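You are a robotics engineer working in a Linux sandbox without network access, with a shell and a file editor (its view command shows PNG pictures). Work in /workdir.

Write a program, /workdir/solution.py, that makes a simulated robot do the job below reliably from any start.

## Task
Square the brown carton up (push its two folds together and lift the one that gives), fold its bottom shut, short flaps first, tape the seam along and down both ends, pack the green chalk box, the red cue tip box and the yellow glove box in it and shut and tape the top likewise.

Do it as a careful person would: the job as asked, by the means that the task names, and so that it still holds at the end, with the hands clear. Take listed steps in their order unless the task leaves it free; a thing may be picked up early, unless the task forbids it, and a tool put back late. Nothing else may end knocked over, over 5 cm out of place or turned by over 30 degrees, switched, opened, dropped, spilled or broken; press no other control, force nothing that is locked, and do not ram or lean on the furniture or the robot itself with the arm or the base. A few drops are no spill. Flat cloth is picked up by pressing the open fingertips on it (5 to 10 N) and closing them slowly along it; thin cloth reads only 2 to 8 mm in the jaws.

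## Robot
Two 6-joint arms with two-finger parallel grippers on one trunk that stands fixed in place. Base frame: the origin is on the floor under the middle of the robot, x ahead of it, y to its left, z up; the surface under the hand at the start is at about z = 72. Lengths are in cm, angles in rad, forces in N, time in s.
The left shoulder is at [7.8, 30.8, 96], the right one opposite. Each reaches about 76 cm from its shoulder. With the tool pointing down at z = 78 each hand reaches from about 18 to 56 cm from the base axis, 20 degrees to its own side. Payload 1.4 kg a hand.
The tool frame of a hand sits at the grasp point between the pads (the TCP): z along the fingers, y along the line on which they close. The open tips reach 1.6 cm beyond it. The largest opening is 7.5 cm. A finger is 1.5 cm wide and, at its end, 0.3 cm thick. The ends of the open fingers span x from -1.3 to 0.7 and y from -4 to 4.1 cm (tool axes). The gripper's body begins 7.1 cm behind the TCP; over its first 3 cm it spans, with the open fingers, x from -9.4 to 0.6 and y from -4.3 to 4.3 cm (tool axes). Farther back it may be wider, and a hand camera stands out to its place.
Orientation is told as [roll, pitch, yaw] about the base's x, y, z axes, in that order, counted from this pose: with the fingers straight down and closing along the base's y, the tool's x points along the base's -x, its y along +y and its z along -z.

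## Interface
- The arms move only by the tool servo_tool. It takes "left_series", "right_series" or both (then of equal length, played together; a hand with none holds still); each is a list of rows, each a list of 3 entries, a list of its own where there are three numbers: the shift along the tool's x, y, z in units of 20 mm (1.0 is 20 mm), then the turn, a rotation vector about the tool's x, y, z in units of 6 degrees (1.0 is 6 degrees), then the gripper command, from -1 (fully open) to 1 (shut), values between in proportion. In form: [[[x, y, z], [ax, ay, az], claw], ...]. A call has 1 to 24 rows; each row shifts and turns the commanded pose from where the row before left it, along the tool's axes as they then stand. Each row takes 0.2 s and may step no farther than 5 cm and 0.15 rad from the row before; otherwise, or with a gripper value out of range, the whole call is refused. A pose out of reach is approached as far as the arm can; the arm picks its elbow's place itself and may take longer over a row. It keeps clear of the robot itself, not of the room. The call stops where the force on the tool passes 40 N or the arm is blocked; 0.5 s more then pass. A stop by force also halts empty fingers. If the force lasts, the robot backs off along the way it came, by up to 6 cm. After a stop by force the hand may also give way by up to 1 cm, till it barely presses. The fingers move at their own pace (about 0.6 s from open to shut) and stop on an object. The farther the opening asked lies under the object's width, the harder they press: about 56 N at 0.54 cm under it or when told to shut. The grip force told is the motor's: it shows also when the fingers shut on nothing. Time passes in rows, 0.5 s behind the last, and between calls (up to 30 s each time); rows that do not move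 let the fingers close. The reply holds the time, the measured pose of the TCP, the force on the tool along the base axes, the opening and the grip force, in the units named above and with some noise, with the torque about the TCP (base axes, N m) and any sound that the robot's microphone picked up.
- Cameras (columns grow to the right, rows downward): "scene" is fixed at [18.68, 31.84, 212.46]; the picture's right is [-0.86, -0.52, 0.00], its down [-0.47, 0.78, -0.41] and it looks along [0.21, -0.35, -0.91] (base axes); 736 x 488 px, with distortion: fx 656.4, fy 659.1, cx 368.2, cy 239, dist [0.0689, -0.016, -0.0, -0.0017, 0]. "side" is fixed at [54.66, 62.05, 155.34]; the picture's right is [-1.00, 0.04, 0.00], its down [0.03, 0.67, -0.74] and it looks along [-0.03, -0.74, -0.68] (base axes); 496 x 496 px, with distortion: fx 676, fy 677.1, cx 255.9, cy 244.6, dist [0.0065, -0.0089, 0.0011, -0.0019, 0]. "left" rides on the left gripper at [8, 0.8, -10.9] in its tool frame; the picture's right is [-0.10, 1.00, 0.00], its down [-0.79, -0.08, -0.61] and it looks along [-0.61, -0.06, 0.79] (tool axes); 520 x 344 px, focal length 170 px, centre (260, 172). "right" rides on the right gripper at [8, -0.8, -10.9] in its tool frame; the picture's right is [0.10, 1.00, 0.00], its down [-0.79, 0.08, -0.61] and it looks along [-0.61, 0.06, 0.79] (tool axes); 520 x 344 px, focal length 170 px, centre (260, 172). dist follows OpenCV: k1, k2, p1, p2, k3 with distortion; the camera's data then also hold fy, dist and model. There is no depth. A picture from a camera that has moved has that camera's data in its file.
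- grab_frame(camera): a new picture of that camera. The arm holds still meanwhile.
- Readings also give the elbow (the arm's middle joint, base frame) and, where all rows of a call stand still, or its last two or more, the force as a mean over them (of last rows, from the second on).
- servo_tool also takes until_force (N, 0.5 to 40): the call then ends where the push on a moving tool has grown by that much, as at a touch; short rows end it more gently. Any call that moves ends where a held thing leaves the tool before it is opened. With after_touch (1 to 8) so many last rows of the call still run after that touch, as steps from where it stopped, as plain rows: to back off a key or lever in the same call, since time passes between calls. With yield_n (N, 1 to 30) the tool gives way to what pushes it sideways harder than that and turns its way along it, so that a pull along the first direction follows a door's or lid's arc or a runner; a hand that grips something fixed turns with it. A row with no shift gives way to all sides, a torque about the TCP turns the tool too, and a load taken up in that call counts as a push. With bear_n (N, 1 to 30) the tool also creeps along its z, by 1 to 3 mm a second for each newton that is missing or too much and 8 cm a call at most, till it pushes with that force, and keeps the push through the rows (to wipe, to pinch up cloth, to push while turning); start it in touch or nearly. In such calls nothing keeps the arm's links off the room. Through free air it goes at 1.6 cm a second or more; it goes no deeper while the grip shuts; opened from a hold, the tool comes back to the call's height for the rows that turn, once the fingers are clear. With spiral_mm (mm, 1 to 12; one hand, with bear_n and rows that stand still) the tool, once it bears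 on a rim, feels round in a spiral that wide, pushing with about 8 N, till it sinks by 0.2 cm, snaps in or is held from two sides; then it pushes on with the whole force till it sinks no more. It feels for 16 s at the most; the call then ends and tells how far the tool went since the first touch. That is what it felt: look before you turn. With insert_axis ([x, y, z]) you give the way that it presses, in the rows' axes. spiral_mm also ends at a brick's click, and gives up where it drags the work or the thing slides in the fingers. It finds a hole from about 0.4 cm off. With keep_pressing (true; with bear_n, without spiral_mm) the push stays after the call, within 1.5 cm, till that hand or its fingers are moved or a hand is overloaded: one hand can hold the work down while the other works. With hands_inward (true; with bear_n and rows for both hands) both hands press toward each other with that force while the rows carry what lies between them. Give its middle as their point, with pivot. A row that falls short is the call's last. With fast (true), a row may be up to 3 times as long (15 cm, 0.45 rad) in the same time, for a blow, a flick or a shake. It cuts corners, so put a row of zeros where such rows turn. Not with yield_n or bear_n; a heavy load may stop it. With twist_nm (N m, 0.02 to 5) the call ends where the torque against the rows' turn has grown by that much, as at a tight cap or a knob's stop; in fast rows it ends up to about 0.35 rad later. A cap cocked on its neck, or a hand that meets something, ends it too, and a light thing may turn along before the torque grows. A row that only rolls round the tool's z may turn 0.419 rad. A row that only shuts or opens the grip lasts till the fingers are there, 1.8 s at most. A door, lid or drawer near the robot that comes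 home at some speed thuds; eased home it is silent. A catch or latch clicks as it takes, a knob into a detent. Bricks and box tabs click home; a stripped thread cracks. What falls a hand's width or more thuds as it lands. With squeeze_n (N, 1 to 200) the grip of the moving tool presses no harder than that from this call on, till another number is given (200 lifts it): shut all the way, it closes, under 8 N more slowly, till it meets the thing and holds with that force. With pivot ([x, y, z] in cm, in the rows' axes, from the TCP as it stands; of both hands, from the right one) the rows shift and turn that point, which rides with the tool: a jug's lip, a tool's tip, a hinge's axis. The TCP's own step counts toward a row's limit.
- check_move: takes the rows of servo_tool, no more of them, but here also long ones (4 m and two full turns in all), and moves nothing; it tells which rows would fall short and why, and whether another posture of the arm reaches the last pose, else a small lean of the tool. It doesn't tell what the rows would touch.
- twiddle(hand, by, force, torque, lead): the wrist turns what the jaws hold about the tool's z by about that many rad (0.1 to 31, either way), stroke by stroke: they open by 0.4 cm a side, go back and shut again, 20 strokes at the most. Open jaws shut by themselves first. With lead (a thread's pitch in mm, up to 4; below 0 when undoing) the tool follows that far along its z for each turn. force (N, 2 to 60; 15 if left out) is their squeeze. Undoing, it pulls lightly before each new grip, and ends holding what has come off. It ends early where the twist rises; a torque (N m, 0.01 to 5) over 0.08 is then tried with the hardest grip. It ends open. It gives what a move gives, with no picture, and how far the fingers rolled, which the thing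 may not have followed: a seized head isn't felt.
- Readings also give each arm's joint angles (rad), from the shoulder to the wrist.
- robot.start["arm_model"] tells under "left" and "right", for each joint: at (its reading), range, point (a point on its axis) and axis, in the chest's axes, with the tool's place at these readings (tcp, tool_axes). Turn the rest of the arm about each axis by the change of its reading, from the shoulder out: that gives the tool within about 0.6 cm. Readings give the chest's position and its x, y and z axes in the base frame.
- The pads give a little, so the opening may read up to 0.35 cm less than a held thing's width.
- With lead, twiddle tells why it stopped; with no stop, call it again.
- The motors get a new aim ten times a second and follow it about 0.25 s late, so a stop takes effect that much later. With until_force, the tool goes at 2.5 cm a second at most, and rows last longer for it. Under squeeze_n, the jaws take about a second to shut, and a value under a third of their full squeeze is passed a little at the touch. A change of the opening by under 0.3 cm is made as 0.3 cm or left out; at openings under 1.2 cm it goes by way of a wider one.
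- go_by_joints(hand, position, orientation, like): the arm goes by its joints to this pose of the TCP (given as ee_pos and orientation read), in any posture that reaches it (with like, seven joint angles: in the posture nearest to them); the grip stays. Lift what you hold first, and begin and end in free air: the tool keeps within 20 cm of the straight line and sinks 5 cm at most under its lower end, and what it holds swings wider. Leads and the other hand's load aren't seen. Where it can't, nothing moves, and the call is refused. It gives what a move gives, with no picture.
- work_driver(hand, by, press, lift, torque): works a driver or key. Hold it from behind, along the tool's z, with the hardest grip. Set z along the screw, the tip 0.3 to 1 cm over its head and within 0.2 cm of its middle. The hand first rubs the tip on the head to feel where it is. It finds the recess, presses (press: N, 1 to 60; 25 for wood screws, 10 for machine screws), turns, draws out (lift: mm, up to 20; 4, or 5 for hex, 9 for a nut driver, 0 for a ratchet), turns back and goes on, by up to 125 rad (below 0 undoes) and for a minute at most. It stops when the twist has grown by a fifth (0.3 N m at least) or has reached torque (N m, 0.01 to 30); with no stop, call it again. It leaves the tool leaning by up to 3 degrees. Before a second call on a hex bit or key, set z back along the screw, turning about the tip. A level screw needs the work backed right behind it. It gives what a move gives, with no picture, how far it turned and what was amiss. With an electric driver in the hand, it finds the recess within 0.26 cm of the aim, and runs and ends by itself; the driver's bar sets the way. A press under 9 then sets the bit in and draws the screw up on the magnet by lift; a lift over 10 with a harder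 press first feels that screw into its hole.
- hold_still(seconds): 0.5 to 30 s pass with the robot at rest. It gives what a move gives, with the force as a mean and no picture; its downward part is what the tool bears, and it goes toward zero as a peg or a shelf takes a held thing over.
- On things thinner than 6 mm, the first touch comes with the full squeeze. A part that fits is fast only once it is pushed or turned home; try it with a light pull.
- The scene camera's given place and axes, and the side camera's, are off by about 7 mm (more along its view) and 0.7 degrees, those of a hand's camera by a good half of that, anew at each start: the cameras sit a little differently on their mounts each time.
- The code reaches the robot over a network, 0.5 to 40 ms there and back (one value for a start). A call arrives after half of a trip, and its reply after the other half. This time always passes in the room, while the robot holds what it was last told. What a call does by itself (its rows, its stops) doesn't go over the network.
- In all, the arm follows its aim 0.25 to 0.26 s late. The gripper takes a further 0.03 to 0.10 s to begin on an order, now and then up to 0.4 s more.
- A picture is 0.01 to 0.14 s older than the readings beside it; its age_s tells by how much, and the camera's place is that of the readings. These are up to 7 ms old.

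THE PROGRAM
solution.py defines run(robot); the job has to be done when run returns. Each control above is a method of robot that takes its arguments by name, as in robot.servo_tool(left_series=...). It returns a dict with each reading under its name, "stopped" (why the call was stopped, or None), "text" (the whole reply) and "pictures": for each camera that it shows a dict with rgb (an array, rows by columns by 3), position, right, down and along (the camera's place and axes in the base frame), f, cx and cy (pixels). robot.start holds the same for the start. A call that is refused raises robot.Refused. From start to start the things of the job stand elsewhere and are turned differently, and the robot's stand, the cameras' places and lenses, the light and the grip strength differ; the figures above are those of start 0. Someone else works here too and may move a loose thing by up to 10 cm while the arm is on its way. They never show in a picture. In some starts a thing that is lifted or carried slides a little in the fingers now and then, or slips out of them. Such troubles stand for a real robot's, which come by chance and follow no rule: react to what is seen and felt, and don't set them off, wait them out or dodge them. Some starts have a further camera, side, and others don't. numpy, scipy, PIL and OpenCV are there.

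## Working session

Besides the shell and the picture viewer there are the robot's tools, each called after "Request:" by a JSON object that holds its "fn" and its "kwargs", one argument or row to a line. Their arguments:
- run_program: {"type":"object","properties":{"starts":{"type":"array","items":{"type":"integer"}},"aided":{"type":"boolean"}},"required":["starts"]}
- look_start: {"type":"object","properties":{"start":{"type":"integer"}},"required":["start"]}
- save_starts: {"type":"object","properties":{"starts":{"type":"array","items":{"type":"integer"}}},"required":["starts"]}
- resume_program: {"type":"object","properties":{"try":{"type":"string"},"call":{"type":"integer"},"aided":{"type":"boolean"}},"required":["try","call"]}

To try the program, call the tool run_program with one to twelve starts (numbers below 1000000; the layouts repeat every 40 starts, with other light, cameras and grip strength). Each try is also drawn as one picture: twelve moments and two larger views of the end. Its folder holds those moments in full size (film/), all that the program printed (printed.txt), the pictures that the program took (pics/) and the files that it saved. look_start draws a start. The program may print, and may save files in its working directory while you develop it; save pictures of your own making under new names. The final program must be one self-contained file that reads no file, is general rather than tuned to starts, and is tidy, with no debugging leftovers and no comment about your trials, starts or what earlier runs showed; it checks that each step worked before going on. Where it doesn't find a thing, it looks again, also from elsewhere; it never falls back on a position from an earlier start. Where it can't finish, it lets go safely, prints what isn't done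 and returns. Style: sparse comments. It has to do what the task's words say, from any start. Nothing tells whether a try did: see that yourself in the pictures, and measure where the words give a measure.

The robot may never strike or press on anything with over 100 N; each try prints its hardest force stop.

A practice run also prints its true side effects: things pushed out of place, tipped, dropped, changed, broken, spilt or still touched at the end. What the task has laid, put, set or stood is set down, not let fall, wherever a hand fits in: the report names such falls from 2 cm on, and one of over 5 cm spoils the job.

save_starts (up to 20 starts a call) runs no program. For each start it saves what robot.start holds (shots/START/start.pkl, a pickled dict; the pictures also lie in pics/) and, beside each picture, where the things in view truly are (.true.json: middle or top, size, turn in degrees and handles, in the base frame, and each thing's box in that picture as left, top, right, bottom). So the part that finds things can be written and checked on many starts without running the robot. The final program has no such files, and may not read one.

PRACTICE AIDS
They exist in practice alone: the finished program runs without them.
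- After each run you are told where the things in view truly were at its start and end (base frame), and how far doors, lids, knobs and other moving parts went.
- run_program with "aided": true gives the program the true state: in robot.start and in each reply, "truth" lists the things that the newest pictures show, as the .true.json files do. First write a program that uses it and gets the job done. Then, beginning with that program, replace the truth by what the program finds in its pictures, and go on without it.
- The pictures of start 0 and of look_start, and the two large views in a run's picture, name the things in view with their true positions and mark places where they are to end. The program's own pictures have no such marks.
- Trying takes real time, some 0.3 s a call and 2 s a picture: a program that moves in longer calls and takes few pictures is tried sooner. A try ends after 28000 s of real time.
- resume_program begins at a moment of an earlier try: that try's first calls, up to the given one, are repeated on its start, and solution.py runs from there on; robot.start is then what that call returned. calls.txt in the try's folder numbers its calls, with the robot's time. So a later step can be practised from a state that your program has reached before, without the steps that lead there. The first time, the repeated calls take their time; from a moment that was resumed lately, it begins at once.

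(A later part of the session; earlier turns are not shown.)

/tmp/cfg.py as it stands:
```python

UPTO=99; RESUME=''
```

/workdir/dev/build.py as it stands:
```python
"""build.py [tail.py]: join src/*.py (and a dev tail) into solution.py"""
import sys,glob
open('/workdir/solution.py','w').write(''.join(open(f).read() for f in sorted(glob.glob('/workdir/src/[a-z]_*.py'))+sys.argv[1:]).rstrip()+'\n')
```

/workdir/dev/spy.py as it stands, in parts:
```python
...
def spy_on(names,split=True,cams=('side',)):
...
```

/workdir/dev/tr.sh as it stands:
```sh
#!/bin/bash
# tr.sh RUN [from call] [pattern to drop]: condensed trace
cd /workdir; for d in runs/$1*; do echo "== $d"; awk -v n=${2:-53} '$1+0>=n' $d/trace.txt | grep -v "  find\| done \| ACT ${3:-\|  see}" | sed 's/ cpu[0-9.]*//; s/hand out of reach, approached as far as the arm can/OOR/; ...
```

```bash
cd /workdir; cat src/g_bench.py; dev/tr.sh 105_start84 | tail -50 | cut -c1-170
```

```text
# ---------------------------------------------------------------- keeping track of the table

# Joint angles from which the hand cameras see the table from many sides; the last ones are the arms' rest.
TOUR = {'left': vec([.21, -.35, 2.18, .69, .85, -1.83], [.31, .71, .62, 1.42, .96, -1.59], [.74, -.03, 1.65, 1.06, 1.61, -1.8],
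                    [1.1, -.55, 2.46, .4, 2.14, -1.68], [.4, -.05, 1.74, .76, 1.26, .23], [.51, .72, .58, 1.35, 1.24, -.08],
                    [.12, .48, 1.13, 1.41, .8, 1.74], [.33, -.47, 2.37, .36, 1.07, 1.66], [1.04, -.6, 2.5, .19, 1.72, 1.39],
                    [.15, .28, 1.3, 1.18, 1.33, -.3], [.05, 0, 1.65, 1.15, 1, -.2]),
        'right': vec([.19, -.09, 1.63, 1.09, 1.33, -.15], [1.05, -.56, 2.17, .99, 2.1, -.2], [.95, -.4, 1.98, 1.4, 2.12, 1.71],
                     [.1, .23, 1.27, 1.41, 1.56, 1.88], [-.56, -.05, 1.85, 1.32, .7, 1.82], [-.6, -.2, 1.7, 1.5, 1.6, 1.5],
                     [-.5, .05, 1.45, 1.5, 1.6, -1.5], [.13, .43, 1.09, 1.36, 1.5, -1.88], [.71, -.46, 2.12, .91, 1.95, -1.86],
                     [-.57, -.5, 2.1, 1.19, .88, -1.77], [-.35, -.1, 1.72, 1.35, .95, -.7])}
UNSEEN = block(vec(70, 0, 85), 55 * X, 150 * Y, 13 * Z)
EYE, GAZE = vec(8, 0, -10.9), unit(vec(-.22, 0, 1))


class Bench:
    """What lies where."""

    def __init__(self, arms):
        self.arms, self.eyes, self.white = arms, Eyes(arms), {}
        self.carton, self.gun, self.boxes = Lying([0, 0, -135, 2]), Gun([0, 0, -45]), [Box(paint) for paint in BOXES]
        self.fixed, self.loose, self.sights = [TOP, UNSEEN], [], []
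        self.scene = vec(*arms.robot.start['pictures']['scene']['position'])

    def blocks(self, *without):
        without += tuple(load.thing for load in self.arms.load.values())
        return self.fixed + [grown(b, .6) for thing in self.loose if thing not in without and not thing.floor for b in thing.blocks()]

    def inside(self, points):
        """How far points lie from the table's front edge and from its left one."""
        return (points - self.corner) @ self.inward.T

    def safe(self, points):
        return self.inside(points).min((-1, -2)) + 2

    def go(self, h, goal):
        """Take a hand somewhere; tells whether the other one had to give way."""
        try:
            return self.arms.travel(h, goal, self.blocks())
        except NoWay:
            self.arms.travel(OTHER[h], TOUR[OTHER[h]][-1], self.blocks())
            self.arms.travel(h, goal, self.blocks())
            return True

    def set_down(self, h, way=None):
        """Set down what a hand holds, by default where it was taken."""
        arms, load = self.arms, self.arms.load[h]
        way = way or load.origin
        self.go(h, Way(way.p + 7 * Z, way.R))
        arms.move(step=1.5, **{h: Way(way.p + 1.5 * Z)})
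        arms.move(step=.4, **{h: Way(way.p - .3 * Z)})
        arms.load[h], load.thing.x = EMPTY, load.thing.carried(load.origin, *way[:2])
        arms.move(rows=2, **{h: Way()})
        arms.grip(h, way.opening)
        arms.move(**{h: Way(way.p + 7 * Z)})

    def tour(self):
        arms, views = self.arms, []
        for h in HANDS:
            p = arms.goal(h)[0]
            arms.move(**{h: Way(vec(*p[:2], max(p[2], 103.5)) + 3 * unit((BASE[h] - p) * [1, 1, 0]))})
        for h in HANDS:
            arms.travel(h, TOUR[h][-1], [UNSEEN])
        for h in HANDS:
            for angles in TOUR[h]:
                arms.travel(h, angles, [UNSEEN])
                views.append(self.eyes.shoot(h))
        return views + [self.eyes.shoot('scene')]

    def survey(self):
        views = self.tour()
        points = self.eyes.calibrate(views)
        for camera in (*HANDS, 'scene'):
            plain = np.vstack([cv2.remap(view.rgb, np.float32(view.project(GRID[25:55, 50:90])), None, 1).reshape(-1, 3)
                               for view in views if view.camera == camera]).astype(float)
            self.white[camera] = np.median(plain[(plain.min(1) > 70) & (plain.max(1) < 1.3 * plain.min(1))], 0)
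        sights = [Sight(view, self.white[view.camera]) for view in views]
        self.corner, away = table_corner(sights)
        self.furnish(away, leaflet(points))
        back, along = np.moveaxis(self.inside(GRID), -1, 0)
        table = (back > 0) & (back < 42) & (along > 0)
        for thing, where in ((self.carton, table & (along < 60)), (self.gun, table & (along > 45) & (GRID[..., 1] < -20) & (GRID[..., 0] > 7)),
                             *((box, table & (along < 35)) for box in self.boxes)):
            self.find(thing, sights, where)
            self.loose.append(thing)
        self.fence()

    def furnish(self, away, tent):
        """Beyond the table's left edge there is a rail, and at its back the leaflet."""
        along = np.cross(away, Z)
        self.inward = np.array([away, along])
        self.fixed = [TOP, block(self.corner + 30 * away - 30.5 * along, 90 * away, 30 * along, 9 * Z)] + (
            tent or [block(self.corner + 50 * away + 40 * along, 12 * away, 30 * along, 27 * Z)])

    def fence(self):
        """What lies beyond the gun is not part of the job."""
        away, along = self.inward
        self.fixed.append(block(self.corner + 40 * away + (self.inside(self.gun.at)[1] + 42) * along, 40 * away, 30 * along, 7 * Z))

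    def search(self, thing, sights, where):
        blocks = self.blocks(thing)[1:]
        at = peak(np.where(where, heat(sights, thing.paint, thing.height, blocks), np.float32(-1)), thing.across)
        sights = sorted(sights, key=lambda sight: -sight.shows(at + thing.height * Z, thing.across / 2))[:6]
        tries = [fit(sights, thing.shape, [*(at - thing.ahead * heading(yaw))[:2], yaw, *thing.x[3:]],
                     2.5 * vec(*thing.spread), blocks, 10) for yaw in thing.x[2] + vec(*thing.turns)]
        return fit(sights, thing.shape, max(tries, key=lambda found: found.score).x, thing.spread, blocks)

    def find(self, thing, sights, where):
        found = self.search(thing, sights, where)
        thing.x = found.x
        if found.fill < thing.least:
            self.look(thing)

    def glance(self, thing, doubt=1, around=False):
        """Find a thing anew from where the hands are; gives how far off it was, or None if it is not seen well."""
        sights = self.sights = [Sight(self.eyes.shoot(camera), self.white[camera]) for camera in (*HANDS, 'scene')]
        found = fit(sights, thing.shape, thing.x, doubt * vec(*thing.spread), self.blocks(thing)[1:])
        if around and (found.fill < thing.least + .15 or thing.gap(found.x) > 3):
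            other = self.search(thing, sights, norm(GRID - thing.at - thing.ahead * thing.axes[:, 0], axis=-1) < 16)
            found = other if other.score > found.score + 3 else found
        trusted = np.inf if around else 3 if found.seen > 1.2 else 1.2
        if found.fill < thing.least or found.seen < .5 or thing.gap(found.x) > trusted:
            return None
        off, thing.x = thing.gap(found.x), found.x
        return off

    def tape_seen(self, carton):
        """What the last pictures say for tape (up to 1) or against it: at four spots of the seam, and down the two ends."""
        u, v, top = carton.side(0)[0], carton.side(2)[0], carton.at + carton.top * Z
        spots = [(top + along * u, Z) for along in (-8.5, -3, 3, 8.5)] + [(top + 11.4 * out - 1.8 * Z, out) for out in (u, -u)]
        votes = [[cv2.remap(sight.map('tape'), np.float32([sight.view.project(spot + np.outer((-1, 0, 1), v))]), None, 1).mean()
                  for sight in self.sights if unit(sight.view.C - spot) @ out > .2] for spot, out in spots]
        return vec(*(max(filter(None, row), default=0) for row in votes))

    def watch(self, h, thing, avoid=NOTHING, variant=0):
        """Take a hand to where its camera sees a thing and the scene camera still does."""
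        arms, point = self.arms, thing.at + thing.height * Z + thing.ahead * thing.axes[:, 0]
        R = cone(-Z, (0, 15, 30, 45, 60), 8)
        i, far = combinations(range(len(R)), vec(20, 27, 36) + thing.across)
        R, gaze = R[i], R[i] @ GAZE
        P = point - far[:, None] * gaze - R @ EYE
        wanted = unit(heading(SIDE[h] * (70 + 40 * variant)) - 1.3 * Z)
        rays = (thing.outline() + thing.height / 2 * Z - P[:, None]) @ R - EYE
        missed = (abs(np.arctan2(-rays[..., 0], rays[..., 2]) / DEG - 11) > 17).mean(1)
        cost = (3 * (1 - gaze @ wanted) + .2 * norm(joints(h, P, R)[0] - arms.aim[h], axis=1) + 4 * missed
                + (far - thing.across > 30) / 2 + np.maximum(SIDE[h] * P[:, 1], 0) / 12)
        load = arms.load[h]
        options = rate(h, [Stage(P, R, self.blocks() + [PLATE], 7.5, 0 * Z, load.balls)], cost, 200)
        hulls, line = options.hulls[0], unit(self.scene - point)
        aside = (norm(np.cross(hulls[..., :3] - point, line), axis=-1) - hulls[..., 3]).min(1)
        spare = np.minimum(options.room, apart(hulls, np.vstack([arms.hull(OTHER[h]), avoid])) - 3.5)
        best = (1.5 * worth(spare) - options.cost + .15 * np.minimum(aside, thing.across)).argmax()
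        i = options.index[best]
        goal = Way(P[i], R[i], None if load.weight else 7.5) if spare[best] > 0 else TOUR[h][-1]
        self.go(h, goal)

    def look(self, thing, doubt=1.5):
        """Look at a thing with all cameras, and again from elsewhere if it is not seen well."""
        for variant in (0, -1, 1):
            for h in HANDS:
                try:
                    self.watch(h, thing, variant=variant)
                except Trouble:
                    self.arms.let_go()
            if self.glance(thing, doubt, True) is not None:
                return
        raise Trouble(f'the {thing.name} is not to be seen')

    def identify(self, *states):
        """Find out in which of these states the carton is; the first one is expected.

        It has the same outline either way up, and only the tape tells which it is."""
        def adopt(carton):
            self.loose[self.loose.index(self.carton)] = self.carton = carton

        adopt(states[0])
        for h in HANDS:
            with suppress(Trouble):
                self.watch(h, self.carton)
        seen = self.glance(self.carton, 2, True) is not None
        fits = [fit(self.sights, state.shape, state.x, 3 * vec(*state.spread), self.blocks(self.carton)[1:]) for state in states]
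        best = np.argmax([found.score + (300 * self.tape_seen(state.but(found.x))[:4].mean() if state.taped else 0)
                          for state, found in zip(states, fits)])
        if best or not seen:
            adopt(states[best].but(fits[best].x))
            self.look(self.carton, 2)
 155 323 plan shifting right room2.6
 170 344 STEP 3 folding its bottom shut
 170 344 plan shifting left room3.0
 187 374 plan folding_shorts left right room1.1
 214 416 ! [('stopped', 'stopped in row 7 (left hand): the held thing left the tool')]
 217 420 ! [('stopped', 'stopped in row 6 (right hand): the held thing left the tool')]
 228 437 plan sliding left room2.5
 242 463 plan shifting right room2.6
 258 489 plan folding_long left right room2.8
 281 531 plan folding_long right left room2.4
 302 566 STEP 4 taping its bottom
 308 578 plan nudging right room3.0
 321 601 plan taking right room1.3
 332 624 plan taping left right room2.6
 340 645 ! [('heard', 'rip, rip')]
 341 646 ! [('heard', 'rip')]
 343 647 ! [('heard', 'rip')]
 344 651 ! [('heard', 'rip')]
 348 666 ! [('heard', 'rip, rip, rip, rip')]
 349 672 ! [('heard', 'rip, rip')]
 350 675 ! [('heard', 'rip')]
 351 678 ! [('heard', 'snap')]
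 366 706 STEP 5 turning it over
 366 706 plan rolling left right room3.0
 386 743 hyp Standing [45.6 -6.4 160.3 -0.9 92.0 92.0 90.0 90.0] f0.86/3.0 s1184
 386 743 hyp Toppled [43.8 -5.3 156.7] f0.66/2.8 s834
 386 743 hyp Standing [45.7 -6.5 160.3 -2.3 -0.0 0.0 0.0 -0.0] f0.89/3.0 s1260
 386 743 TROUBLE the carton has slipped from the fingertips
 395 755 plan rolling left right room3.0
 407 778 ! [('heard', 'thud')]
 412 785 hyp Toppled [36.4 -3.5 164.9] f0.93/3.0 s1260
 412 785 hyp Standing [38.8 -3.9 163.9 0.9 92.1 92.0 90.0 90.0] f0.77/2.9 s1062
 412 785 hyp Standing [38.8 -3.8 165.5 -0.2 0.0 0.0 0.0 -0.0] f0.78/2.9 s1121
 412 785 plan rolling left right room1.9
 434 826 hyp Toppled [55.0 -5.6 142.8] f0.79/2.8 s786
 434 826 hyp Standing [56.6 -7.2 142.7 2.7 -0.0 -0.0 0.0 0.0] f0.75/2.8 s686
 434 826 TROUBLE the carton has slipped from the fingertips
 443 839 plan rolling left right room-13.0
 451 847 hyp Toppled [55.4 -5.8 143.0] f0.81/3.0 s1028
 451 847 hyp Standing [56.5 -5.9 133.4 -0.9 0.0 -0.0 -0.0 0.0] f0.71/2.9 s934
 451 847 TROUBLE the arms have no room for it
 460 856 plan rolling left right room-12.7
 468 864 hyp Toppled [55.3 -6.0 141.5] f0.81/3.0 s1030
 468 864 hyp Standing [56.5 -6.6 133.4 -1.1 0.0 0.0 0.0 -0.0] f0.70/2.9 s937
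 468 864 TROUBLE the arms have no room for it
 477 874 plan rolling left right room-12.6
 485 882 hyp Toppled [55.3 -6.0 141.6] f0.83/3.0 s1055
 485 882 hyp Standing [56.5 -6.7 134.5 -1.6 0.0 0.0 0.0 -0.0] f0.71/2.9 s965
 485 882 TROUBLE the arms have no room for it
 494 892 STOPPED the arms have no room for it
```

```bash
cd /workdir; for r in runs/10[2-5]_start*; do n=${r#runs/}; echo "$n: $(dev/tr.sh $n | awk '/STEP 5/{f=1} /STEP 6/{f=0} f' | grep -E 'plan roll|TROUBLE|thud|stopped' | sed -E 's/ +([0-9]+) +[0-9]+ /\1 /; s/plan rolling left right room/R/; s/TROUBLE the carton has slipped from the fingertips/SLIP/; s/! \[\(.heard., //' | tr '\n' '|' | cut -c1-230)"; done; cat dev/mv.py | head -40
```

```text
102_start47: 360 R2.9|385 R3.0|390 R3.0|
103_start80: 
103_start81: 267 R3.0|285 R2.8|
103_start82: 516 R3.0|535 R0.9|540 R0.9|564 SLIP|
103_start83: 290 R0.5|309 R1.3|
103_start89: 400 R3.0|418 R3.0|
103_start90: 344 R2.6|362 R2.2|367 R2.0|
103_start91: 517 R2.6|523 R2.6|544 SLIP|
103_start92: 361 R3.0|379 R2.4|
104_start89: 
105_start100: 387 R3.0|405 R2.4|434 SLIP|
105_start101: 314 R2.7|333 R2.9|362 SLIP|
105_start84: 366 R3.0|386 SLIP|395 R3.0|407 'thud')]|412 R1.9|434 SLIP|443 R-13.0|451 TROUBLE the arms have no room for it|460 R-12.7|468 TROUBLE the arms have no room for it|477 R-12.6|485 TROUBLE the arms have no room for it|
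105_start88: 362 R3.0|382 SLIP|391 R3.0|408 R2.8|436 SLIP|
105_start93: 492 R3.0|510 R2.7|515 R2.9|540 SLIP|
105_start94: 
105_start95: 485 R3.0|503 R3.0|
105_start96: 
105_start98: 
105_start99: 290 R2.8|310 SLIP|319 R3.0|338 SLIP|347 R3.0|366 SLIP|375 R3.0|395 SLIP|404 R3.0|422 R2.8|
"""mv.py RUN first last: each call's end pose, error, force, opening"""
import sys; from rlog import *
G=src(); globals().update(G)
L=rlog(sys.argv[1]); a,b=int(sys.argv[2]),int(sys.argv[3]); rd={}
for n,kind,k,r in L:
    if kind=='glance': OFFSET.update(k['OFFSET']); SHIFT.update(k['SHIFT'])
    if kind=='servo_tool': rd=r; rows=max(len(v) for kk,v in k.items() if 'series' in kk)
    if a<=n<=b and kind=='state':
        for h,(aim,sent,drag,w,ang,wt) in k.items():
            if sys.argv[4:] and h!=sys.argv[4]: continue
            g,c=chain(h,aim),chain(h,ang); f=lambda v:' '.join('%.1f'%x for x in v)
            print(n,h[0],'r%d'%rows,'aim',f(g.P),'off',f(c.P-g.P),'z',' '.join('%.2f'%x for x in g.R[:,2]),'x',' '.join('%.2f'%x for x in g.R[:,0]),'F',f(w[:3]),'read',' '.join('%.0f'%x for x in rd[h+'_force']),'o%.1f'%rd[h+'_opening'])
```

```bash
cd /workdir; cat src/b_arm.py
```

```text
# ---------------------------------------------------------------- motion

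Way = namedtuple('Way', 'p R opening force at', defaults=(None,) * 5)
Load = namedtuple('Load', 'weight centre balls thing origin', defaults=(None, None))
EMPTY = Load(0, 0 * Z, NOTHING)
MOST_LEAD = .49


class Arms:
    """Moves the hands in true coordinates, allowing for joint offsets, friction, loads and pushes."""

    def __init__(self, robot):
        self.robot, self.read = robot, dict(robot.start)
        self.load = {h: EMPTY for h in HANDS}
        self.opening = {h: self.read[h + '_opening'] for h in HANDS}
        self.sent, self.aim, self.drag, self.wrench, self.unsure = {}, {}, {}, {}, {}
        for h in HANDS:
            self.reset(h)

    def angles(self, h):
        return np.delete(self.read[h + '_joint angles'], 2) + OFFSET[h]

    def reset(self, h):
        self.sent[h], self.aim[h] = self.angles(h) - OFFSET[h], self.angles(h)
        self.drag[h], self.wrench[h], self.unsure[h] = np.zeros(6), np.zeros(6), True

    def correct(self, h, offset, shift):
        self.aim[h] = self.aim[h] + offset
        OFFSET[h], SHIFT[h] = OFFSET[h] + offset, SHIFT[h] + shift

    def pose(self, h):
        return chain(h, self.angles(h))[:2]

    def goal(self, h):
        return chain(h, self.aim[h])[:2]

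    def hull(self, h):
        return hull(chain(h, self.angles(h)), self.width(h), self.load[h].balls)

    def width(self, h):
        return self.read[h + '_opening']

    def give(self, h, direction):
        """How far (cm) a newton bends the arm in a direction."""
        c = chain(h, self.aim[h])
        return (chain(h, self.aim[h] + spring(h, c, direction)).P - c.P) @ direction

    def carrying(self, *hands):
        return any(self.load[h].weight for h in hands)

    def note(self, reply):
        self.read.update({k: v for k, v in reply.items() if k != 'pictures'})

    def wait(self, seconds):
        self.note(self.robot.hold_still(seconds=seconds))

    def lead(self, h, Q, opening, wrenches):
        """The joint commands under which the arm comes to the true angles Q and exerts the wrenches."""
        c, load, drags = chain(h, Q), self.load[h], []
        for step in np.diff(np.vstack([self.aim[h], Q]), axis=0):
            drags.append(np.clip((drags[-1] if drags else self.drag[h]) + step / (.3 * DEG), -1, 1))
        weight = load.weight * Z
        free = Q + lag(c, np.array(drags), load.weight)
        free += spring(h, c, weight + 0 * c.P, np.cross(c.R @ load.centre / 100, weight))
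        push = spring(h, c, wrenches[:, :3], wrenches[:, 3:])
        push /= np.maximum(norm(push, axis=1, keepdims=True) / MOST_LEAD, 1)
        tries = limited(h, free + np.linspace(1, 0, 11)[:, None, None] * push, .01)
        allowed = guard(h, tries, opening) > 0
        allowed[-1] = True
        return tries[allowed.argmax(0), np.arange(len(Q))] - OFFSET[h], drags[-1]

    def play(self, tracks, leeway=3, **options):
        """Run tracks of (true joint angles, opening, wrench), one a hand; rows may fall a little short."""
        tracks = {h: [np.array(column) for column in zip(*track)] for h, track in tracks.items()}
        led, needs = {}, []
        for h, (Q, openings, wrenches) in tracks.items():
            commands, self.drag[h] = self.lead(h, Q, openings.max(), wrenches)
            led[h] = np.vstack([self.sent[h], commands])
            c = chain(h, led[h])
            needs += [norm(np.diff(c.P, axis=0), axis=1) / 4.5,
                      norm(rotvec(np.swapaxes(c.R[:-1], 1, 2) @ c.R[1:]), axis=1) / .135]
        parts = np.maximum(np.ceil(np.max(needs, 0)), 1).astype(int)
        steps = [(i, (k + 1) / n) for i, n in enumerate(parts) for k in range(n)]
        for first in range(0, len(steps), 24):
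            batch, rows, sent = steps[first:first + 24], {}, {}
            for h, (_, openings, _) in tracks.items():
                sent[h] = np.array([self.sent[h]] + [led[h][i] * (1 - u) + led[h][i + 1] * u for i, u in batch])
                c = chain(h, sent[h])
                back = np.swapaxes(c.R[:-1], 1, 2)
                shifts = (back @ np.diff(c.P, axis=0)[..., None])[..., 0] / 2
                turns = rotvec(back @ c.R[1:]) / (6 * DEG)
                rows[h + '_series'] = [[s.tolist(), t.tolist(), float(np.clip(1 - openings[i] / 3.75, -1, 1))]
                                       for s, t, (i, _) in zip(shifts, turns, batch)]
            try:
                reply = self.robot.servo_tool(**rows, **options)
            except self.robot.Refused as refusal:
                raise Trouble(str(refusal))
            self.note(reply)
            why = reply['stopped'] or next((f'{key}: {reply[key]}' for key in reply if 'out of reach' in key), '')
            row = re.search(r'row (\d+)', why)
            done = min(int(row[1]), len(batch)) if row else len(batch)
            end = batch[done - 1][0]
            for h, (Q, openings, wrenches) in tracks.items():
                self.sent[h], self.aim[h] = sent[h][done], Q[end]
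                self.opening[h], self.wrench[h] = openings[end], wrenches[end]
                if reply['stopped'] and f'({OTHER[h]} hand)' not in why:
                    self.reset(h)
                elif why:
                    self.sent[h], self.unsure[h] = sent[h][done - 1:done + 1].mean(0), True
            short = re.search(r'short by ([\d.]+) cm', why)
            lacking = float(short[1]) + .2 if short else 1 if 'left the tool' in why and not self.carrying(*tracks) else np.inf
            if lacking < min(leeway, 1.5):
                rest = {h: list(zip(*track))[min(end + bool(short), len(track[0]) - 1):] for h, track in tracks.items()}
                return self.play(rest, leeway - lacking, **options) if end + bool(short) < len(parts) else None
            if why:
                raise Trouble(why)

    def move(self, step=2.5, swing=.09, rows=1, squeeze=None, **hands):
        """Lead hands in straight lines through ways; what a way leaves out stays as it is."""
        hands = {h: [ways] if isinstance(ways, Way) else ways for h, ways in hands.items()}
        now = {h: (*self.goal(h), self.opening[h], self.wrench[h]) for h in hands}
        tracks = {h: [] for h in hands}
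        for i in range(max(map(len, hands.values()))):
            then, count = {}, rows
            for h, ways in hands.items():
                way = ways[i] if i < len(ways) else Way()
                p, R, opening = (old if new is None else new for old, new in zip(now[h], way[:3]))
                wrench = now[h][3]
                if way.force is not None:
                    wrench = np.r_[way.force, np.cross(0 * Z if way.at is None else way.at - p, way.force) / 100]
                then[h] = p, R, opening, wrench
                count = max(count, norm(p - now[h][0]) / step, norm(rotvec(now[h][1].T @ R)) / swing,
                            norm((wrench - now[h][3])[:3]) / 1.5, norm((wrench - now[h][3])[3:]) / .3)
            count = int(np.ceil(count - 1e-6))
            u = np.arange(1, count + 1)[:, None] / count
            for h in hands:
                (p0, R0, _, w0), (p1, R1, opening, w1) = now[h], then[h]
                Q = joints(h, p0 + (p1 - p0) * u, R0 @ Rotation.from_rotvec(rotvec(R0.T @ R1) * u).as_matrix())[0]
                if norm(chain(h, Q[-1]).P - p1) > 3 or slack(h, Q).min() < -.15:
                    raise Trouble(f'the {h} hand cannot reach')
                tracks[h] += [(limited(h, q), opening, w0 + (w1 - w0) * k) for q, k in zip(Q, u)]
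            now = then
        self.play(tracks, **({} if squeeze is None else {'squeeze_n': squeeze}))

    def grip(self, h, opening, squeeze=200):
        self.move(rows=4 if opening else 7, squeeze=squeeze, **{h: Way(opening=opening)})

    def withdraw(self, h):
        """Draw a hand back or up, whichever there is room for."""
        p, R = self.goal(h)
        shifts = np.array([2 * Z - 5 * R[:, 2], -5 * R[:, 2], 5 * Z, 4 * Z + 3 * X, 4 * Z - 3 * X, 3 * Z, Z - 2 * R[:, 2]])
        Q, margin = joints(h, p + shifts, np.broadcast_to(R, (len(shifts), 3, 3)))
        body = hull(chain(h, Q), self.width(h), self.load[h].balls)
        spare = np.min([10 * margin, guard(h, Q, self.width(h)), apart(body, self.hull(OTHER[h])) - .5], 0)
        if spare.max() > 0:
            self.move(step=1.5, **{h: Way(p + shifts[(spare > 0).argmax()], force=0 * Z)})

    def let_go(self):
        """Ease off, open hands that carry nothing, and draw back."""
        with suppress(Trouble):
            self.move(rows=4, **{h: Way(*self.pose(h), force=0 * Z) for h in HANDS})
        for h in HANDS:
            if not self.carrying(h) and self.width(h) < 7:
                with suppress(Trouble):
                    self.grip(h, min(self.width(h) + 3.5, 7.5))
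            with suppress(Trouble):
                self.withdraw(h)

    def settle(self, h):
        """Name the commanded pose anew: it is lost at a stop, and drifts when rows fall short by too little to be told."""
        if self.unsure[h]:
            self.reset(h)
        c = chain(h, self.sent[h])
        try:
            self.note(self.robot.go_by_joints(
                hand=h, position=(c.P - SHIFT[h]).tolist(), like=np.insert(self.sent[h], 2, 0).tolist(),
                orientation=Rotation.from_matrix(c.R * [-1, 1, -1]).as_euler('xyz').tolist()))
            self.unsure[h] = False
        except self.robot.Refused:
            pass

    def glide(self, **routes):
        """Follow routes of joint angles through free air; hands given together arrive together."""
        fine, count = {}, 1
        for h, route in routes.items():
            if self.unsure[h]:
                self.settle(h)
            points = np.vstack([self.aim[h]] + list(route))
            Q = np.vstack([np.linspace(a, b, 20) for a, b in zip(points, points[1:])])
            c = chain(h, Q)
            pace = np.max([norm(np.diff(c.P, axis=0), axis=1) / 3.6, abs(np.diff(Q, axis=0)).max(1) / .11,
                           norm(rotvec(np.swapaxes(c.R[:-1], 1, 2) @ c.R[1:]), axis=1) / .11], 0)
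            fine[h] = Q, np.r_[0, np.cumsum(pace + 1e-9)] * (1.25 if self.load[h].weight else 1)
            count = max(count, int(np.ceil(fine[h][1][-1])))
        u = np.r_[np.arange(1, count) / count, 1 - .35 / count, 1]
        self.play({h: [(q, self.opening[h], np.zeros(6)) for q in np.transpose([np.interp(u * t[-1], t, j) for j in Q.T])]
                   for h, (Q, t) in fine.items()})
        for h in routes:
            if norm(self.pose(h)[0] - self.goal(h)[0]) > .75:
                self.settle(h)

    def route(self, h, goal, blocks, other, opening, seed):
        """Joint angles that lead to the goal, and by how much they lack the room that is wanted."""
        rng, start, held, weights = np.random.default_rng(seed), self.aim[h], self.load[h].balls, vec(1.5, 1.5, 1.2, .8, .8, .4)
        blocks = list(blocks) + [TOP]

        def clear(Q):
            c = chain(h, Q)
            body = np.concatenate([skin(c, opening, held), links(c)], -2)
            return np.stack([room(body, blocks), np.minimum(guard(h, Q, opening), room(body, [PLATE])) + 1,
                             apart(hull(c, opening, held), other) - 1.2], -1)

        ends = clear(np.array([start, goal])) - .3

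        def lack(Q):
            eased = [e + 5 * norm((Q - q) * weights, axis=-1)[..., None] for e, q in zip(ends, (start, goal))]
            return np.maximum(np.minimum(3, np.minimum(*eased)) - clear(Q), 0).max(-1)

        plain, drawn = [start, goal], []
        for q, far in ((start, goal), (goal, start)):
            c = chain(h, q)
            shifts = np.vstack([vec([8, 0], [16, 0], [24, 0], [2, -6], [6, -11]) @ [Z, c.R[:, 2]], rng.uniform(.2, 1, (120, 1)) * (
                5 * rng.normal(size=(120, 3)) + rng.uniform([0, -12], [20, 0], (120, 2)) @ [Z, c.R[:, 2]])])
            near = joints(h, c.P + shifts, np.broadcast_to(c.R, (125, 3, 3)))[0]
            plain.append(limited(h, near[:5], .02))
            drawn.append(near[5:] + (far - q) * rng.uniform(0, .6, (120, 6)) * (rng.random((120, 1)) < .5))
        between = start + (goal - start) * rng.random((160, 6)) + rng.normal(size=(160, 6)) * [.25, .2, .3, .3, .25, .2]
        drawn = limited(h, np.vstack(drawn + [between - rng.random((160, 1)) * [0, .5, .2, 0, 0, 0]]), .08)
        nodes = np.vstack(plain + [drawn[np.argsort(lack(drawn) + .01 * rng.random(len(drawn)))[:40 + 35 * seed]]])
        length = norm((nodes[:, None] - nodes) * weights, axis=-1)
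        lacks, checked, best = 0 * length, set(), (np.inf, None, None)
        for attempt in range(120):
            if attempt == 1:
                u = np.linspace(0, 1, 12)[1:, None, None, None] ** 2
                lacks[:2] = np.maximum(lacks[:2], lack(nodes[:2, None] * (1 - u) + nodes * u).max(0))
                lacks[:, :2] = lacks[:2].T
            if attempt == 12:
                i, j = np.triu_indices(len(nodes))
                lacks[i, j] = lacks[j, i] = np.maximum(lacks[i, j], lack((nodes[i] + nodes[j]) / 2))
            before, path = dijkstra(length + .1 + 4 * lacks, indices=1, return_predecessors=True)[1], [0]
            while path[-1] != 1:
                path.append(before[path[-1]])
            edges = list(zip(path, path[1:]))
            fresh = set(edges) - checked
            for i, j in fresh:
                lacks[i, j] = lacks[j, i] = lack(np.linspace(nodes[i], nodes[j], int(length[i, j] * 16) + 3)).max()
            checked |= fresh
            total = sum(length[e] + .1 + 4 * lacks[e] for e in edges)
            if total < best[0]:
                best = total, nodes[path[1:]], max(lacks[e] for e in edges)
            if not fresh or total < length[0, 1] + .2:
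                break
        return best[1:]

    def travel(self, h, goal, blocks, opening=None):
        """Go through free air to a way, or to joint angles."""
        if isinstance(goal, Way):
            opening, (goal, margin) = goal.opening, joints(h, goal.p, goal.R)
            if margin < -.03:
                raise Trouble(f'the {h} hand cannot reach')
        opening = self.opening[h] if opening is None else opening
        for seed in range(3):
            route, lack = self.route(h, limited(h, goal), blocks, self.hull(OTHER[h]), max(opening, self.width(h)), seed)
            if lack < 1.6 + .4 * seed:
                self.opening[h] = opening
                try:
                    return self.glide(**{h: route})
                except Trouble as trouble:
                    if 'out of reach' not in str(trouble):
                        raise
        raise NoWay(f'the {h} hand finds no free way')
```

```bash
cd /workdir; echo 99; dev/py dev/mv.py 105_start99 296 304 | cut -c1-150; echo 99 ok; dev/py dev/mv.py 105_start99 410 418| cut -c1-150; echo 100; dev/py dev/mv.py 105_start100 416 427| cut -c1-150; dev/tr.sh 105_start99 290 | head -24 | cut -c1-140
```

```text
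99
297 l r3 aim 39.6 -1.3 84.6 off 0.0 0.1 -0.3 z -0.34 -0.86 -0.37 x -0.93 0.36 0.00 F 0.0 0.0 0.0 read 9 -1 -3 o0.0
297 r r3 aim 28.8 -18.1 84.3 off 0.1 -0.0 -0.0 z 0.31 0.88 -0.35 x -0.29 0.44 0.85 F 0.0 0.0 0.0 read -1 -2 3 o0.0
298 l r10 aim 39.3 -1.7 84.6 off -0.4 -0.3 -0.3 z -0.34 -0.86 -0.37 x -0.93 0.36 0.00 F -7.7 -11.7 0.0 read 14 10 -4 o0.0
298 r r10 aim 29.1 -17.7 84.3 off -0.0 -0.1 -0.0 z 0.31 0.88 -0.35 x -0.29 0.44 0.85 F 7.7 11.7 0.0 read -6 -10 3 o0.0
299 l r8 aim 38.5 -1.2 89.8 off -0.4 -0.1 -0.4 z -0.34 -0.86 -0.37 x -0.93 0.36 0.00 F -7.7 -11.7 0.0 read 14 9 -3 o0.0
299 r r8 aim 28.2 -17.1 89.5 off 0.3 -0.0 0.3 z 0.31 0.88 -0.35 x -0.29 0.44 0.85 F 7.7 11.7 0.0 read -6 -10 -4 o0.0
300 l r7 aim 37.6 -0.6 94.1 off -3.6 -2.3 0.6 z -0.34 -0.86 -0.37 x -0.93 0.36 0.00 F -7.7 -11.7 0.0 read -1 -1 -4 o0.0
300 r r7 aim 27.4 -16.6 93.8 off 0.5 0.3 0.3 z 0.31 0.88 -0.35 x -0.29 0.44 0.85 F 7.7 11.7 0.0 read -1 0 -3 o0.0
301 l r10 aim 34.1 -2.9 94.7 off -0.5 0.1 -0.3 z -0.44 -0.84 -0.31 x -0.89 0.44 0.07 F 0.0 0.0 0.0 read -4 1 1 o0.0
301 r r10 aim 27.9 -16.2 94.1 off 0.2 0.1 0.1 z 0.32 0.88 -0.35 x -0.34 0.45 0.83 F 0.0 0.0 0.0 read 1 -1 -4 o0.0
302 l r4 aim 34.1 -2.9 94.7 off -0.5 0.1 -0.3 z -0.44 -0.84 -0.31 x -0.89 0.44 0.07 F 0.0 0.0 0.0 read -2 -1 2 o3.5
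303 l r4 aim 36.3 1.3 98.3 off 0.4 -0.1 -0.0 z -0.44 -0.84 -0.31 x -0.89 0.44 0.07 F 0.0 0.0 0.0 read -10 -0 0 o3.5
304 r r4 aim 27.9 -16.2 94.1 off 0.2 0.1 0.2 z 0.32 0.88 -0.35 x -0.34 0.45 0.83 F 0.0 0.0 0.0 read 2 -2 -2 o3.5
99 ok
411 l r3 aim 36.8 0.1 84.7 off 0.1 0.2 -0.0 z -0.02 -0.97 -0.23 x -0.86 0.13 -0.49 F 0.0 0.0 0.0 read 1 2 3 o0.0
411 r r3 aim 29.6 -18.5 84.4 off 0.0 0.1 -0.1 z 0.23 0.89 -0.40 x -0.56 0.45 0.69 F 0.0 0.0 0.0 read 3 -3 -4 o0.0
412 l r10 aim 36.7 -0.4 84.7 off -0.6 -0.2 -0.1 z -0.02 -0.97 -0.23 x -0.86 0.13 -0.49 F -5.3 -13.0 0.0 read 6 12 3 o0.0
412 r r10 aim 29.8 -18.0 84.4 off 0.2 -0.2 0.1 z 0.23 0.89 -0.40 x -0.56 0.45 0.69 F 5.3 13.0 0.0 read -4 -13 -4 o0.0
413 l r8 aim 35.7 0.0 89.9 off -0.4 -0.1 -0.8 z -0.02 -0.97 -0.23 x -0.86 0.13 -0.49 F -5.3 -13.0 0.0 read 9 10 -6 o0.0
413 r r8 aim 28.9 -17.6 89.6 off 0.1 0.0 -0.0 z 0.23 0.89 -0.40 x -0.56 0.45 0.69 F 5.3 13.0 0.0 read -1 -14 -4 o0.0
414 l r7 aim 34.8 0.4 94.2 off -0.2 -0.2 -0.5 z -0.02 -0.97 -0.23 x -0.86 0.13 -0.49 F -5.3 -13.0 0.0 read 10 9 -5 o0.0
414 r r7 aim 27.9 -17.3 93.9 off -0.2 0.1 -0.2 z 0.23 0.89 -0.40 x -0.56 0.45 0.69 F 5.3 13.0 0.0 read -5 -8 -4 o0.0
415 l r3 aim 35.3 0.2 93.9 off -0.3 -0.2 -0.4 z -0.02 -0.97 -0.23 x -0.86 0.13 -0.49 F -5.3 -13.0 0.0 read -1 13 0 o0.0
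415 r r3 aim 28.4 -17.4 93.6 off -0.4 0.3 -0.1 z 0.23 0.89 -0.40 x -0.56 0.45 0.69 F 5.3 13.0 0.0 read -8 -5 1 o0.0
416 l r8 aim 36.2 -0.2 89.0 off 0.3 -0.4 0.5 z -0.02 -0.97 -0.23 x -0.86 0.13 -0.49 F -5.3 -13.0 0.0 read 0 13 4 o0.0
416 r r8 aim 29.3 -17.8 88.7 off -0.1 0.1 -0.3 z 0.23 0.89 -0.40 x -0.56 0.45 0.69 F 5.3 13.0 0.0 read -5 -10 2 o0.0
417 l r10 aim 37.3 2.6 89.0 off 0.2 0.1 0.1 z -0.02 -0.97 -0.23 x -0.86 0.13 -0.49 F 0.0 0.0 0.0 read -3 -1 -2 o0.0
417 r r10 aim 28.2 -20.6 88.7 off -0.0 0.1 0.2 z 0.23 0.89 -0.40 x -0.56 0.45 0.69 F 0.0 0.0 0.0 read -2 4 2 o0.0
418 l r21 aim 25.3 18.2 99.6 off 0.0 0.0 0.0 z 0.14 -0.86 -0.50 x -0.07 -0.51 0.86 F 0.0 0.0 0.0 read 5 1 -0 o7.5
100
416 l r7 aim 57.9 -5.0 84.8 off -1.4 -0.8 -0.3 z 0.30 -0.82 -0.48 x -0.77 0.08 -0.63 F -7.4 -11.9 0.0 read -5 17 1 o0.0
416 r r7 aim 48.7 -20.9 84.7 off 0.3 -0.0 -0.1 z 0.65 0.43 -0.63 x -0.69 0.68 -0.25 F 7.4 11.9 0.0 read -12 -9 1 o0.0
417 l r7 aim 59.0 -5.7 80.5 off -1.8 -0.7 -0.4 z 0.26 -0.80 -0.54 x -0.82 0.11 -0.56 F -7.4 -11.9 0.0 read -8 17 2 o0.0
417 r r7 aim 49.7 -21.5 80.4 off 0.6 -0.3 0.1 z 0.65 0.43 -0.63 x -0.69 0.68 -0.25 F 7.4 11.9 0.0 read -11 -8 3 o0.0
418 l r13 aim 51.8 -1.2 79.4 off -4.4 -0.9 -2.3 z 0.25 -0.79 -0.56 x -0.84 0.12 -0.54 F -7.4 -11.9 0.0 read 10 6 -5 o0.0
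418 r r13 aim 42.5 -17.0 79.2 off 5.8 -0.4 6.0 z 0.65 0.43 -0.63 x -0.69 0.68 -0.25 F 7.4 11.9 0.0 read 4 -12 0 o0.0
419 l r10 aim 47.4 -2.1 77.0 off -0.3 0.4 -0.5 z 0.11 -0.79 -0.60 x -0.90 0.17 -0.40 F 0.0 0.0 0.0 read 0 2 2 o0.0
419 r r10 aim 48.3 -17.4 85.2 off 0.5 -0.5 0.5 z 0.82 0.40 -0.42 x -0.56 0.72 -0.41 F 0.0 0.0 0.0 read 0 0 -2 o0.0
420 l r4 aim 47.4 -2.1 77.0 off -0.5 1.1 -1.4 z 0.11 -0.79 -0.60 x -0.90 0.17 -0.40 F 0.0 0.0 0.0 read -1 2 2 o3.5
421 l r5 aim 46.8 1.9 82.0 off 0.2 -0.1 0.1 z 0.11 -0.79 -0.60 x -0.90 0.17 -0.40 F 0.0 0.0 0.0 read 8 -3 -2 o3.5
422 r r4 aim 48.3 -17.4 85.2 off 0.7 -0.7 0.6 z 0.82 0.40 -0.42 x -0.56 0.72 -0.41 F 0.0 0.0 0.0 read -1 -1 -2 o3.5
423 r r5 aim 44.2 -19.4 89.3 off 0.2 0.2 0.4 z 0.82 0.40 -0.42 x -0.56 0.72 -0.41 F 0.0 0.0 0.0 read 4 2 -2 o3.5
425 l r3 aim 31.1 23.7 99.2 off -0.3 0.1 0.1 z 0.14 -0.86 -0.50 x -0.75 -0.42 0.51 F 0.0 0.0 0.0 read 5 2 1 o7.5
426 r r20 aim 27.4 -22.8 104.7 off -0.1 0.1 -0.1 z 0.25 0.66 -0.71 x -0.96 0.09 -0.26 F 0.0 0.0 0.0 read -0 3 -3 o7.5
== runs/105_start99
 290 596 STEP 5 turning it over
 290 596 plan rolling left right room2.8
 310 632 hyp Standing [38.3 -12.3 148.5 -2.4 92.0 92.0 90.0 90.0] f0.91/2.9 s1704
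 310 632 hyp Toppled [38.8 -12.3 148.7] f0.74/2.7 s1311
 310 632 hyp Standing [38.3 -12.4 149.0 -3.5 0.0 -0.0 0.0 -0.0] f0.94/3.0 s1822
 310 632 TROUBLE the carton has slipped from the fingertips
 319 643 plan rolling left right room3.0
 338 675 hyp Standing [38.1 -11.6 153.8 -2.4 92.0 92.0 90.0 90.0] f0.92/2.9 s1709
 338 675 hyp Toppled [38.8 -11.6 152.3] f0.74/2.7 s1309
 338 675 hyp Standing [38.1 -11.7 153.5 -3.0 -0.0 0.0 0.0 0.0] f0.95/2.9 s1829
 338 675 TROUBLE the carton has slipped from the fingertips
 347 685 plan rolling left right room3.0
 366 718 hyp Standing [38.0 -11.7 153.3 -2.0 92.0 92.0 90.1 89.9] f0.94/3.0 s1723
 366 718 hyp Toppled [35.9 -10.4 150.8] f0.73/2.8 s1287
 366 718 hyp Standing [38.0 -11.8 152.7 -3.1 -0.0 0.0 0.0 -0.0] f0.96/3.0 s1841
 366 718 TROUBLE the carton has slipped from the fingertips
 375 728 plan rolling left right room3.0
 395 766 hyp Standing [37.7 -11.0 157.9 -2.1 92.1 92.0 90.1 89.9] f0.95/3.0 s1707
 395 766 hyp Toppled [35.6 -9.9 154.9] f0.74/2.8 s1274
 395 766 hyp Standing [37.7 -11.1 157.6 -2.9 -0.0 -0.0 -0.0 -0.0] f0.97/3.0 s1824
 395 766 TROUBLE the carton has slipped from the fingertips
 404 776 plan rolling left right room3.0
 422 812 hyp Toppled [28.7 -7.2 158.6] f0.96/3.0 s1660
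```

```bash
cd /workdir; cat dev/spy.py; cat dev/mk.sh; cat > /tmp/x.py <<'E'
spy_on(['rolling'],cams=('scene','side'))
E
ls runs/105_start99/ | grep -E 'ck02[89]|side' ; ls runs/105_start99/pics | head -5; ls runs/105_start99/film; dev/tr.sh 105_start96 | cut -c1-190 | tail -48
```

```text
# dev: picture and truth after each way of a move inside the acts
def spy_on(names,split=True,cams=('side',)):
    old=Arms.move; oldperf=Job.perform; state={'on':None}
    def perform(j,thing,planner):
        def p():
            plan=planner(); name=plan.act.__qualname__.split('.')[0]
            if name not in names: return plan
            def act(arms):
                state['on']=thing
                try: return plan.act(arms)
                finally: state['on']=None
            act.__qualname__=name
            return plan._replace(act=act)
        return oldperf(j,thing,p)
    Job.perform=perform
    def snap(a,hands):
        L=GL['L']; th=state['on']
        for cam in cams:
            r=L.grab_frame(camera=cam); cv2.imwrite('spy%04d_%s.jpg'%(L.n,cam),r['pictures'][cam]['rgb'][...,::-1])
        try: x,more,_=true_x(th,L.T)
        except Exception as e: x,more=th.x,'?'
        s=''
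        for h in HANDS:
            p,R=a.pose(h); g,G=a.goal(h); s+=' %s%s lag%s F%s w%.1f'%(h[0],fm((p+R@TIP-th.at)@th.axes),fm((p-g)@th.axes),np.int32(np.round(vec(*a.read[h+'_force'])@th.axes)),a.width(h))
        L.say('  spy',fm(np.r_[(x[:2]-th.x[:2])@th.axes[:2,:2],x[2]-th.x[2]]),np.int32(np.nan_to_num(x[3:],nan=-99)),more,s)
    def move(a,step=2.5,swing=.09,rows=1,squeeze=None,**hands):
        if state['on'] is None: return old(a,step,swing,rows,squeeze,**hands)
        hands={h:[w] if isinstance(w,Way) else w for h,w in hands.items()}; n=max(map(len,hands.values()))
        for i in range(0,n,split or n):
            try: old(a,step,swing,rows,squeeze,**{h:w[i:i+(split or n)] or [Way()] for h,w in hands.items()})
            finally: snap(a,hands)
    Arms.move=move
#!/bin/bash
# mk.sh [UPTO] [RESUME run] : build solution.py with the dev tail
cd /workdir; echo -e "\nUPTO=${1:-99}; RESUME='${2:-}'" > /tmp/cfg.py; python3 dev/build.py dev/tail.py /tmp/cfg.py "${@:3}"; python3 -m py_compile solution.py
ck0290.pkl
000_left.json
000_left.png
000_right.json
000_right.png
000_scene.json
00_0s.png
01_284s.png
02_643s.png
03_907s.png
04_1044s.png
05_1143s.png
06_1279s.png
07_1388s.png
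08_1448s.png
09_1561s.png
10_1660s.png
11_1698s.png
 54 88 STEP 1 squaring the carton up
 54 88 plan picking left room1.3
 73 150 plan dragging left right room3.0
 89 185 plan dragging left right room3.0
 104 228 plan squaring left right room1.6
 119 261 TROUBLE the folds do not give
 130 278 plan sliding left room3.0
 143 304 plan dragging left right room3.0
 149 314 plan dragging left right room3.0
 160 335 plan squaring left right room1.7
 171 357 ! [('stopped', 'stopped in row 5 (right hand): the force on the tool passed its limit at 91 N (the readings are from after the stop)')]
 171 357 TROUBLE stopped in row 5 (right hand): the force on the tool passed its limit at 91 N (the readings are from after the stop)
 184 376 plan dragging left right room3.0
 189 389 plan dragging left right room3.0
 200 408 plan squaring left right room1.2
 212 428 ! [('stopped', 'stopped in row 2 (left hand): the force on the tool passed its limit at 41 N (the readings are from after the stop)')]
 212 428 TROUBLE stopped in row 2 (left hand): the force on the tool passed its limit at 41 N (the readings are from after the stop)
 225 447 plan dragging left right room3.0
 239 474 plan squaring left right room1.0
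 247 488 ! [('stopped', 'stopped in row 15 (left hand): the force on the tool passed its limit at 40 N (the readings are from after the stop)')]
 247 488 TROUBLE stopped in row 15 (left hand): the force on the tool passed its limit at 40 N (the readings are from after the stop)
 260 505 plan squaring left right room1.0
 268 519 ! [('stopped', 'stopped in row 11 (left hand): the force on the tool passed its limit at 40 N (the readings are from after the stop)')]
 268 519 TROUBLE stopped in row 11 (left hand): the force on the tool passed its limit at 40 N (the readings are from after the stop)
 281 536 plan squaring left right room1.3
 289 551 ! [('stopped', 'stopped in row 16 (left hand): the force on the tool passed its limit at 40 N (the readings are from after the stop)')]
 289 551 TROUBLE stopped in row 16 (left hand): the force on the tool passed its limit at 40 N (the readings are from after the stop)
 302 567 plan squaring left right room1.8
 310 582 ! [('stopped', 'stopped in row 16 (left hand): the force on the tool passed its limit at 40 N (the readings are from after the stop)')]
 310 582 TROUBLE stopped in row 16 (left hand): the force on the tool passed its limit at 40 N (the readings are from after the stop)
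 323 598 plan dragging left right room3.0
 337 636 plan dragging left right room3.0
 351 664 plan squaring left right room1.7
 363 686 ! [('stopped', 'stopped in row 2 (left hand): the force on the tool passed its limit at 40 N (the readings are from after the stop)')]
 363 686 TROUBLE stopped in row 2 (left hand): the force on the tool passed its limit at 40 N (the readings are from after the stop)
 376 706 plan dragging left right room3.0
 381 717 plan dragging left right room3.0
 392 736 plan squaring left right room1.7
 400 750 ! [('stopped', 'stopped in row 11 (left hand): the force on the tool passed its limit at 40 N (the readings are from after the stop)')]
 400 750 TROUBLE stopped in row 11 (left hand): the force on the tool passed its limit at 40 N (the readings are from after the stop)
 413 767 plan squaring left right room1.8
 424 787 ! [('stopped', 'stopped in row 5 (left hand): the force on the tool passed its limit at 49 N (the readings are from after the stop)')]
 424 787 TROUBLE stopped in row 5 (left hand): the force on the tool passed its limit at 49 N (the readings are from after the stop)
 437 806 plan dragging left right room3.0
 451 835 plan squaring left right room0.9
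 459 849 ! [('stopped', 'stopped in row 12 (left hand): the force on the tool passed its limit at 40 N (the readings are from after the stop)')]
 459 849 TROUBLE stopped in row 12 (left hand): the force on the tool passed its limit at 40 N (the readings are from after the stop)
 472 865 STOPPED stopped in row 12 (left hand): the force on the tool passed its limit at 40 N (the readings are from after the stop)
```

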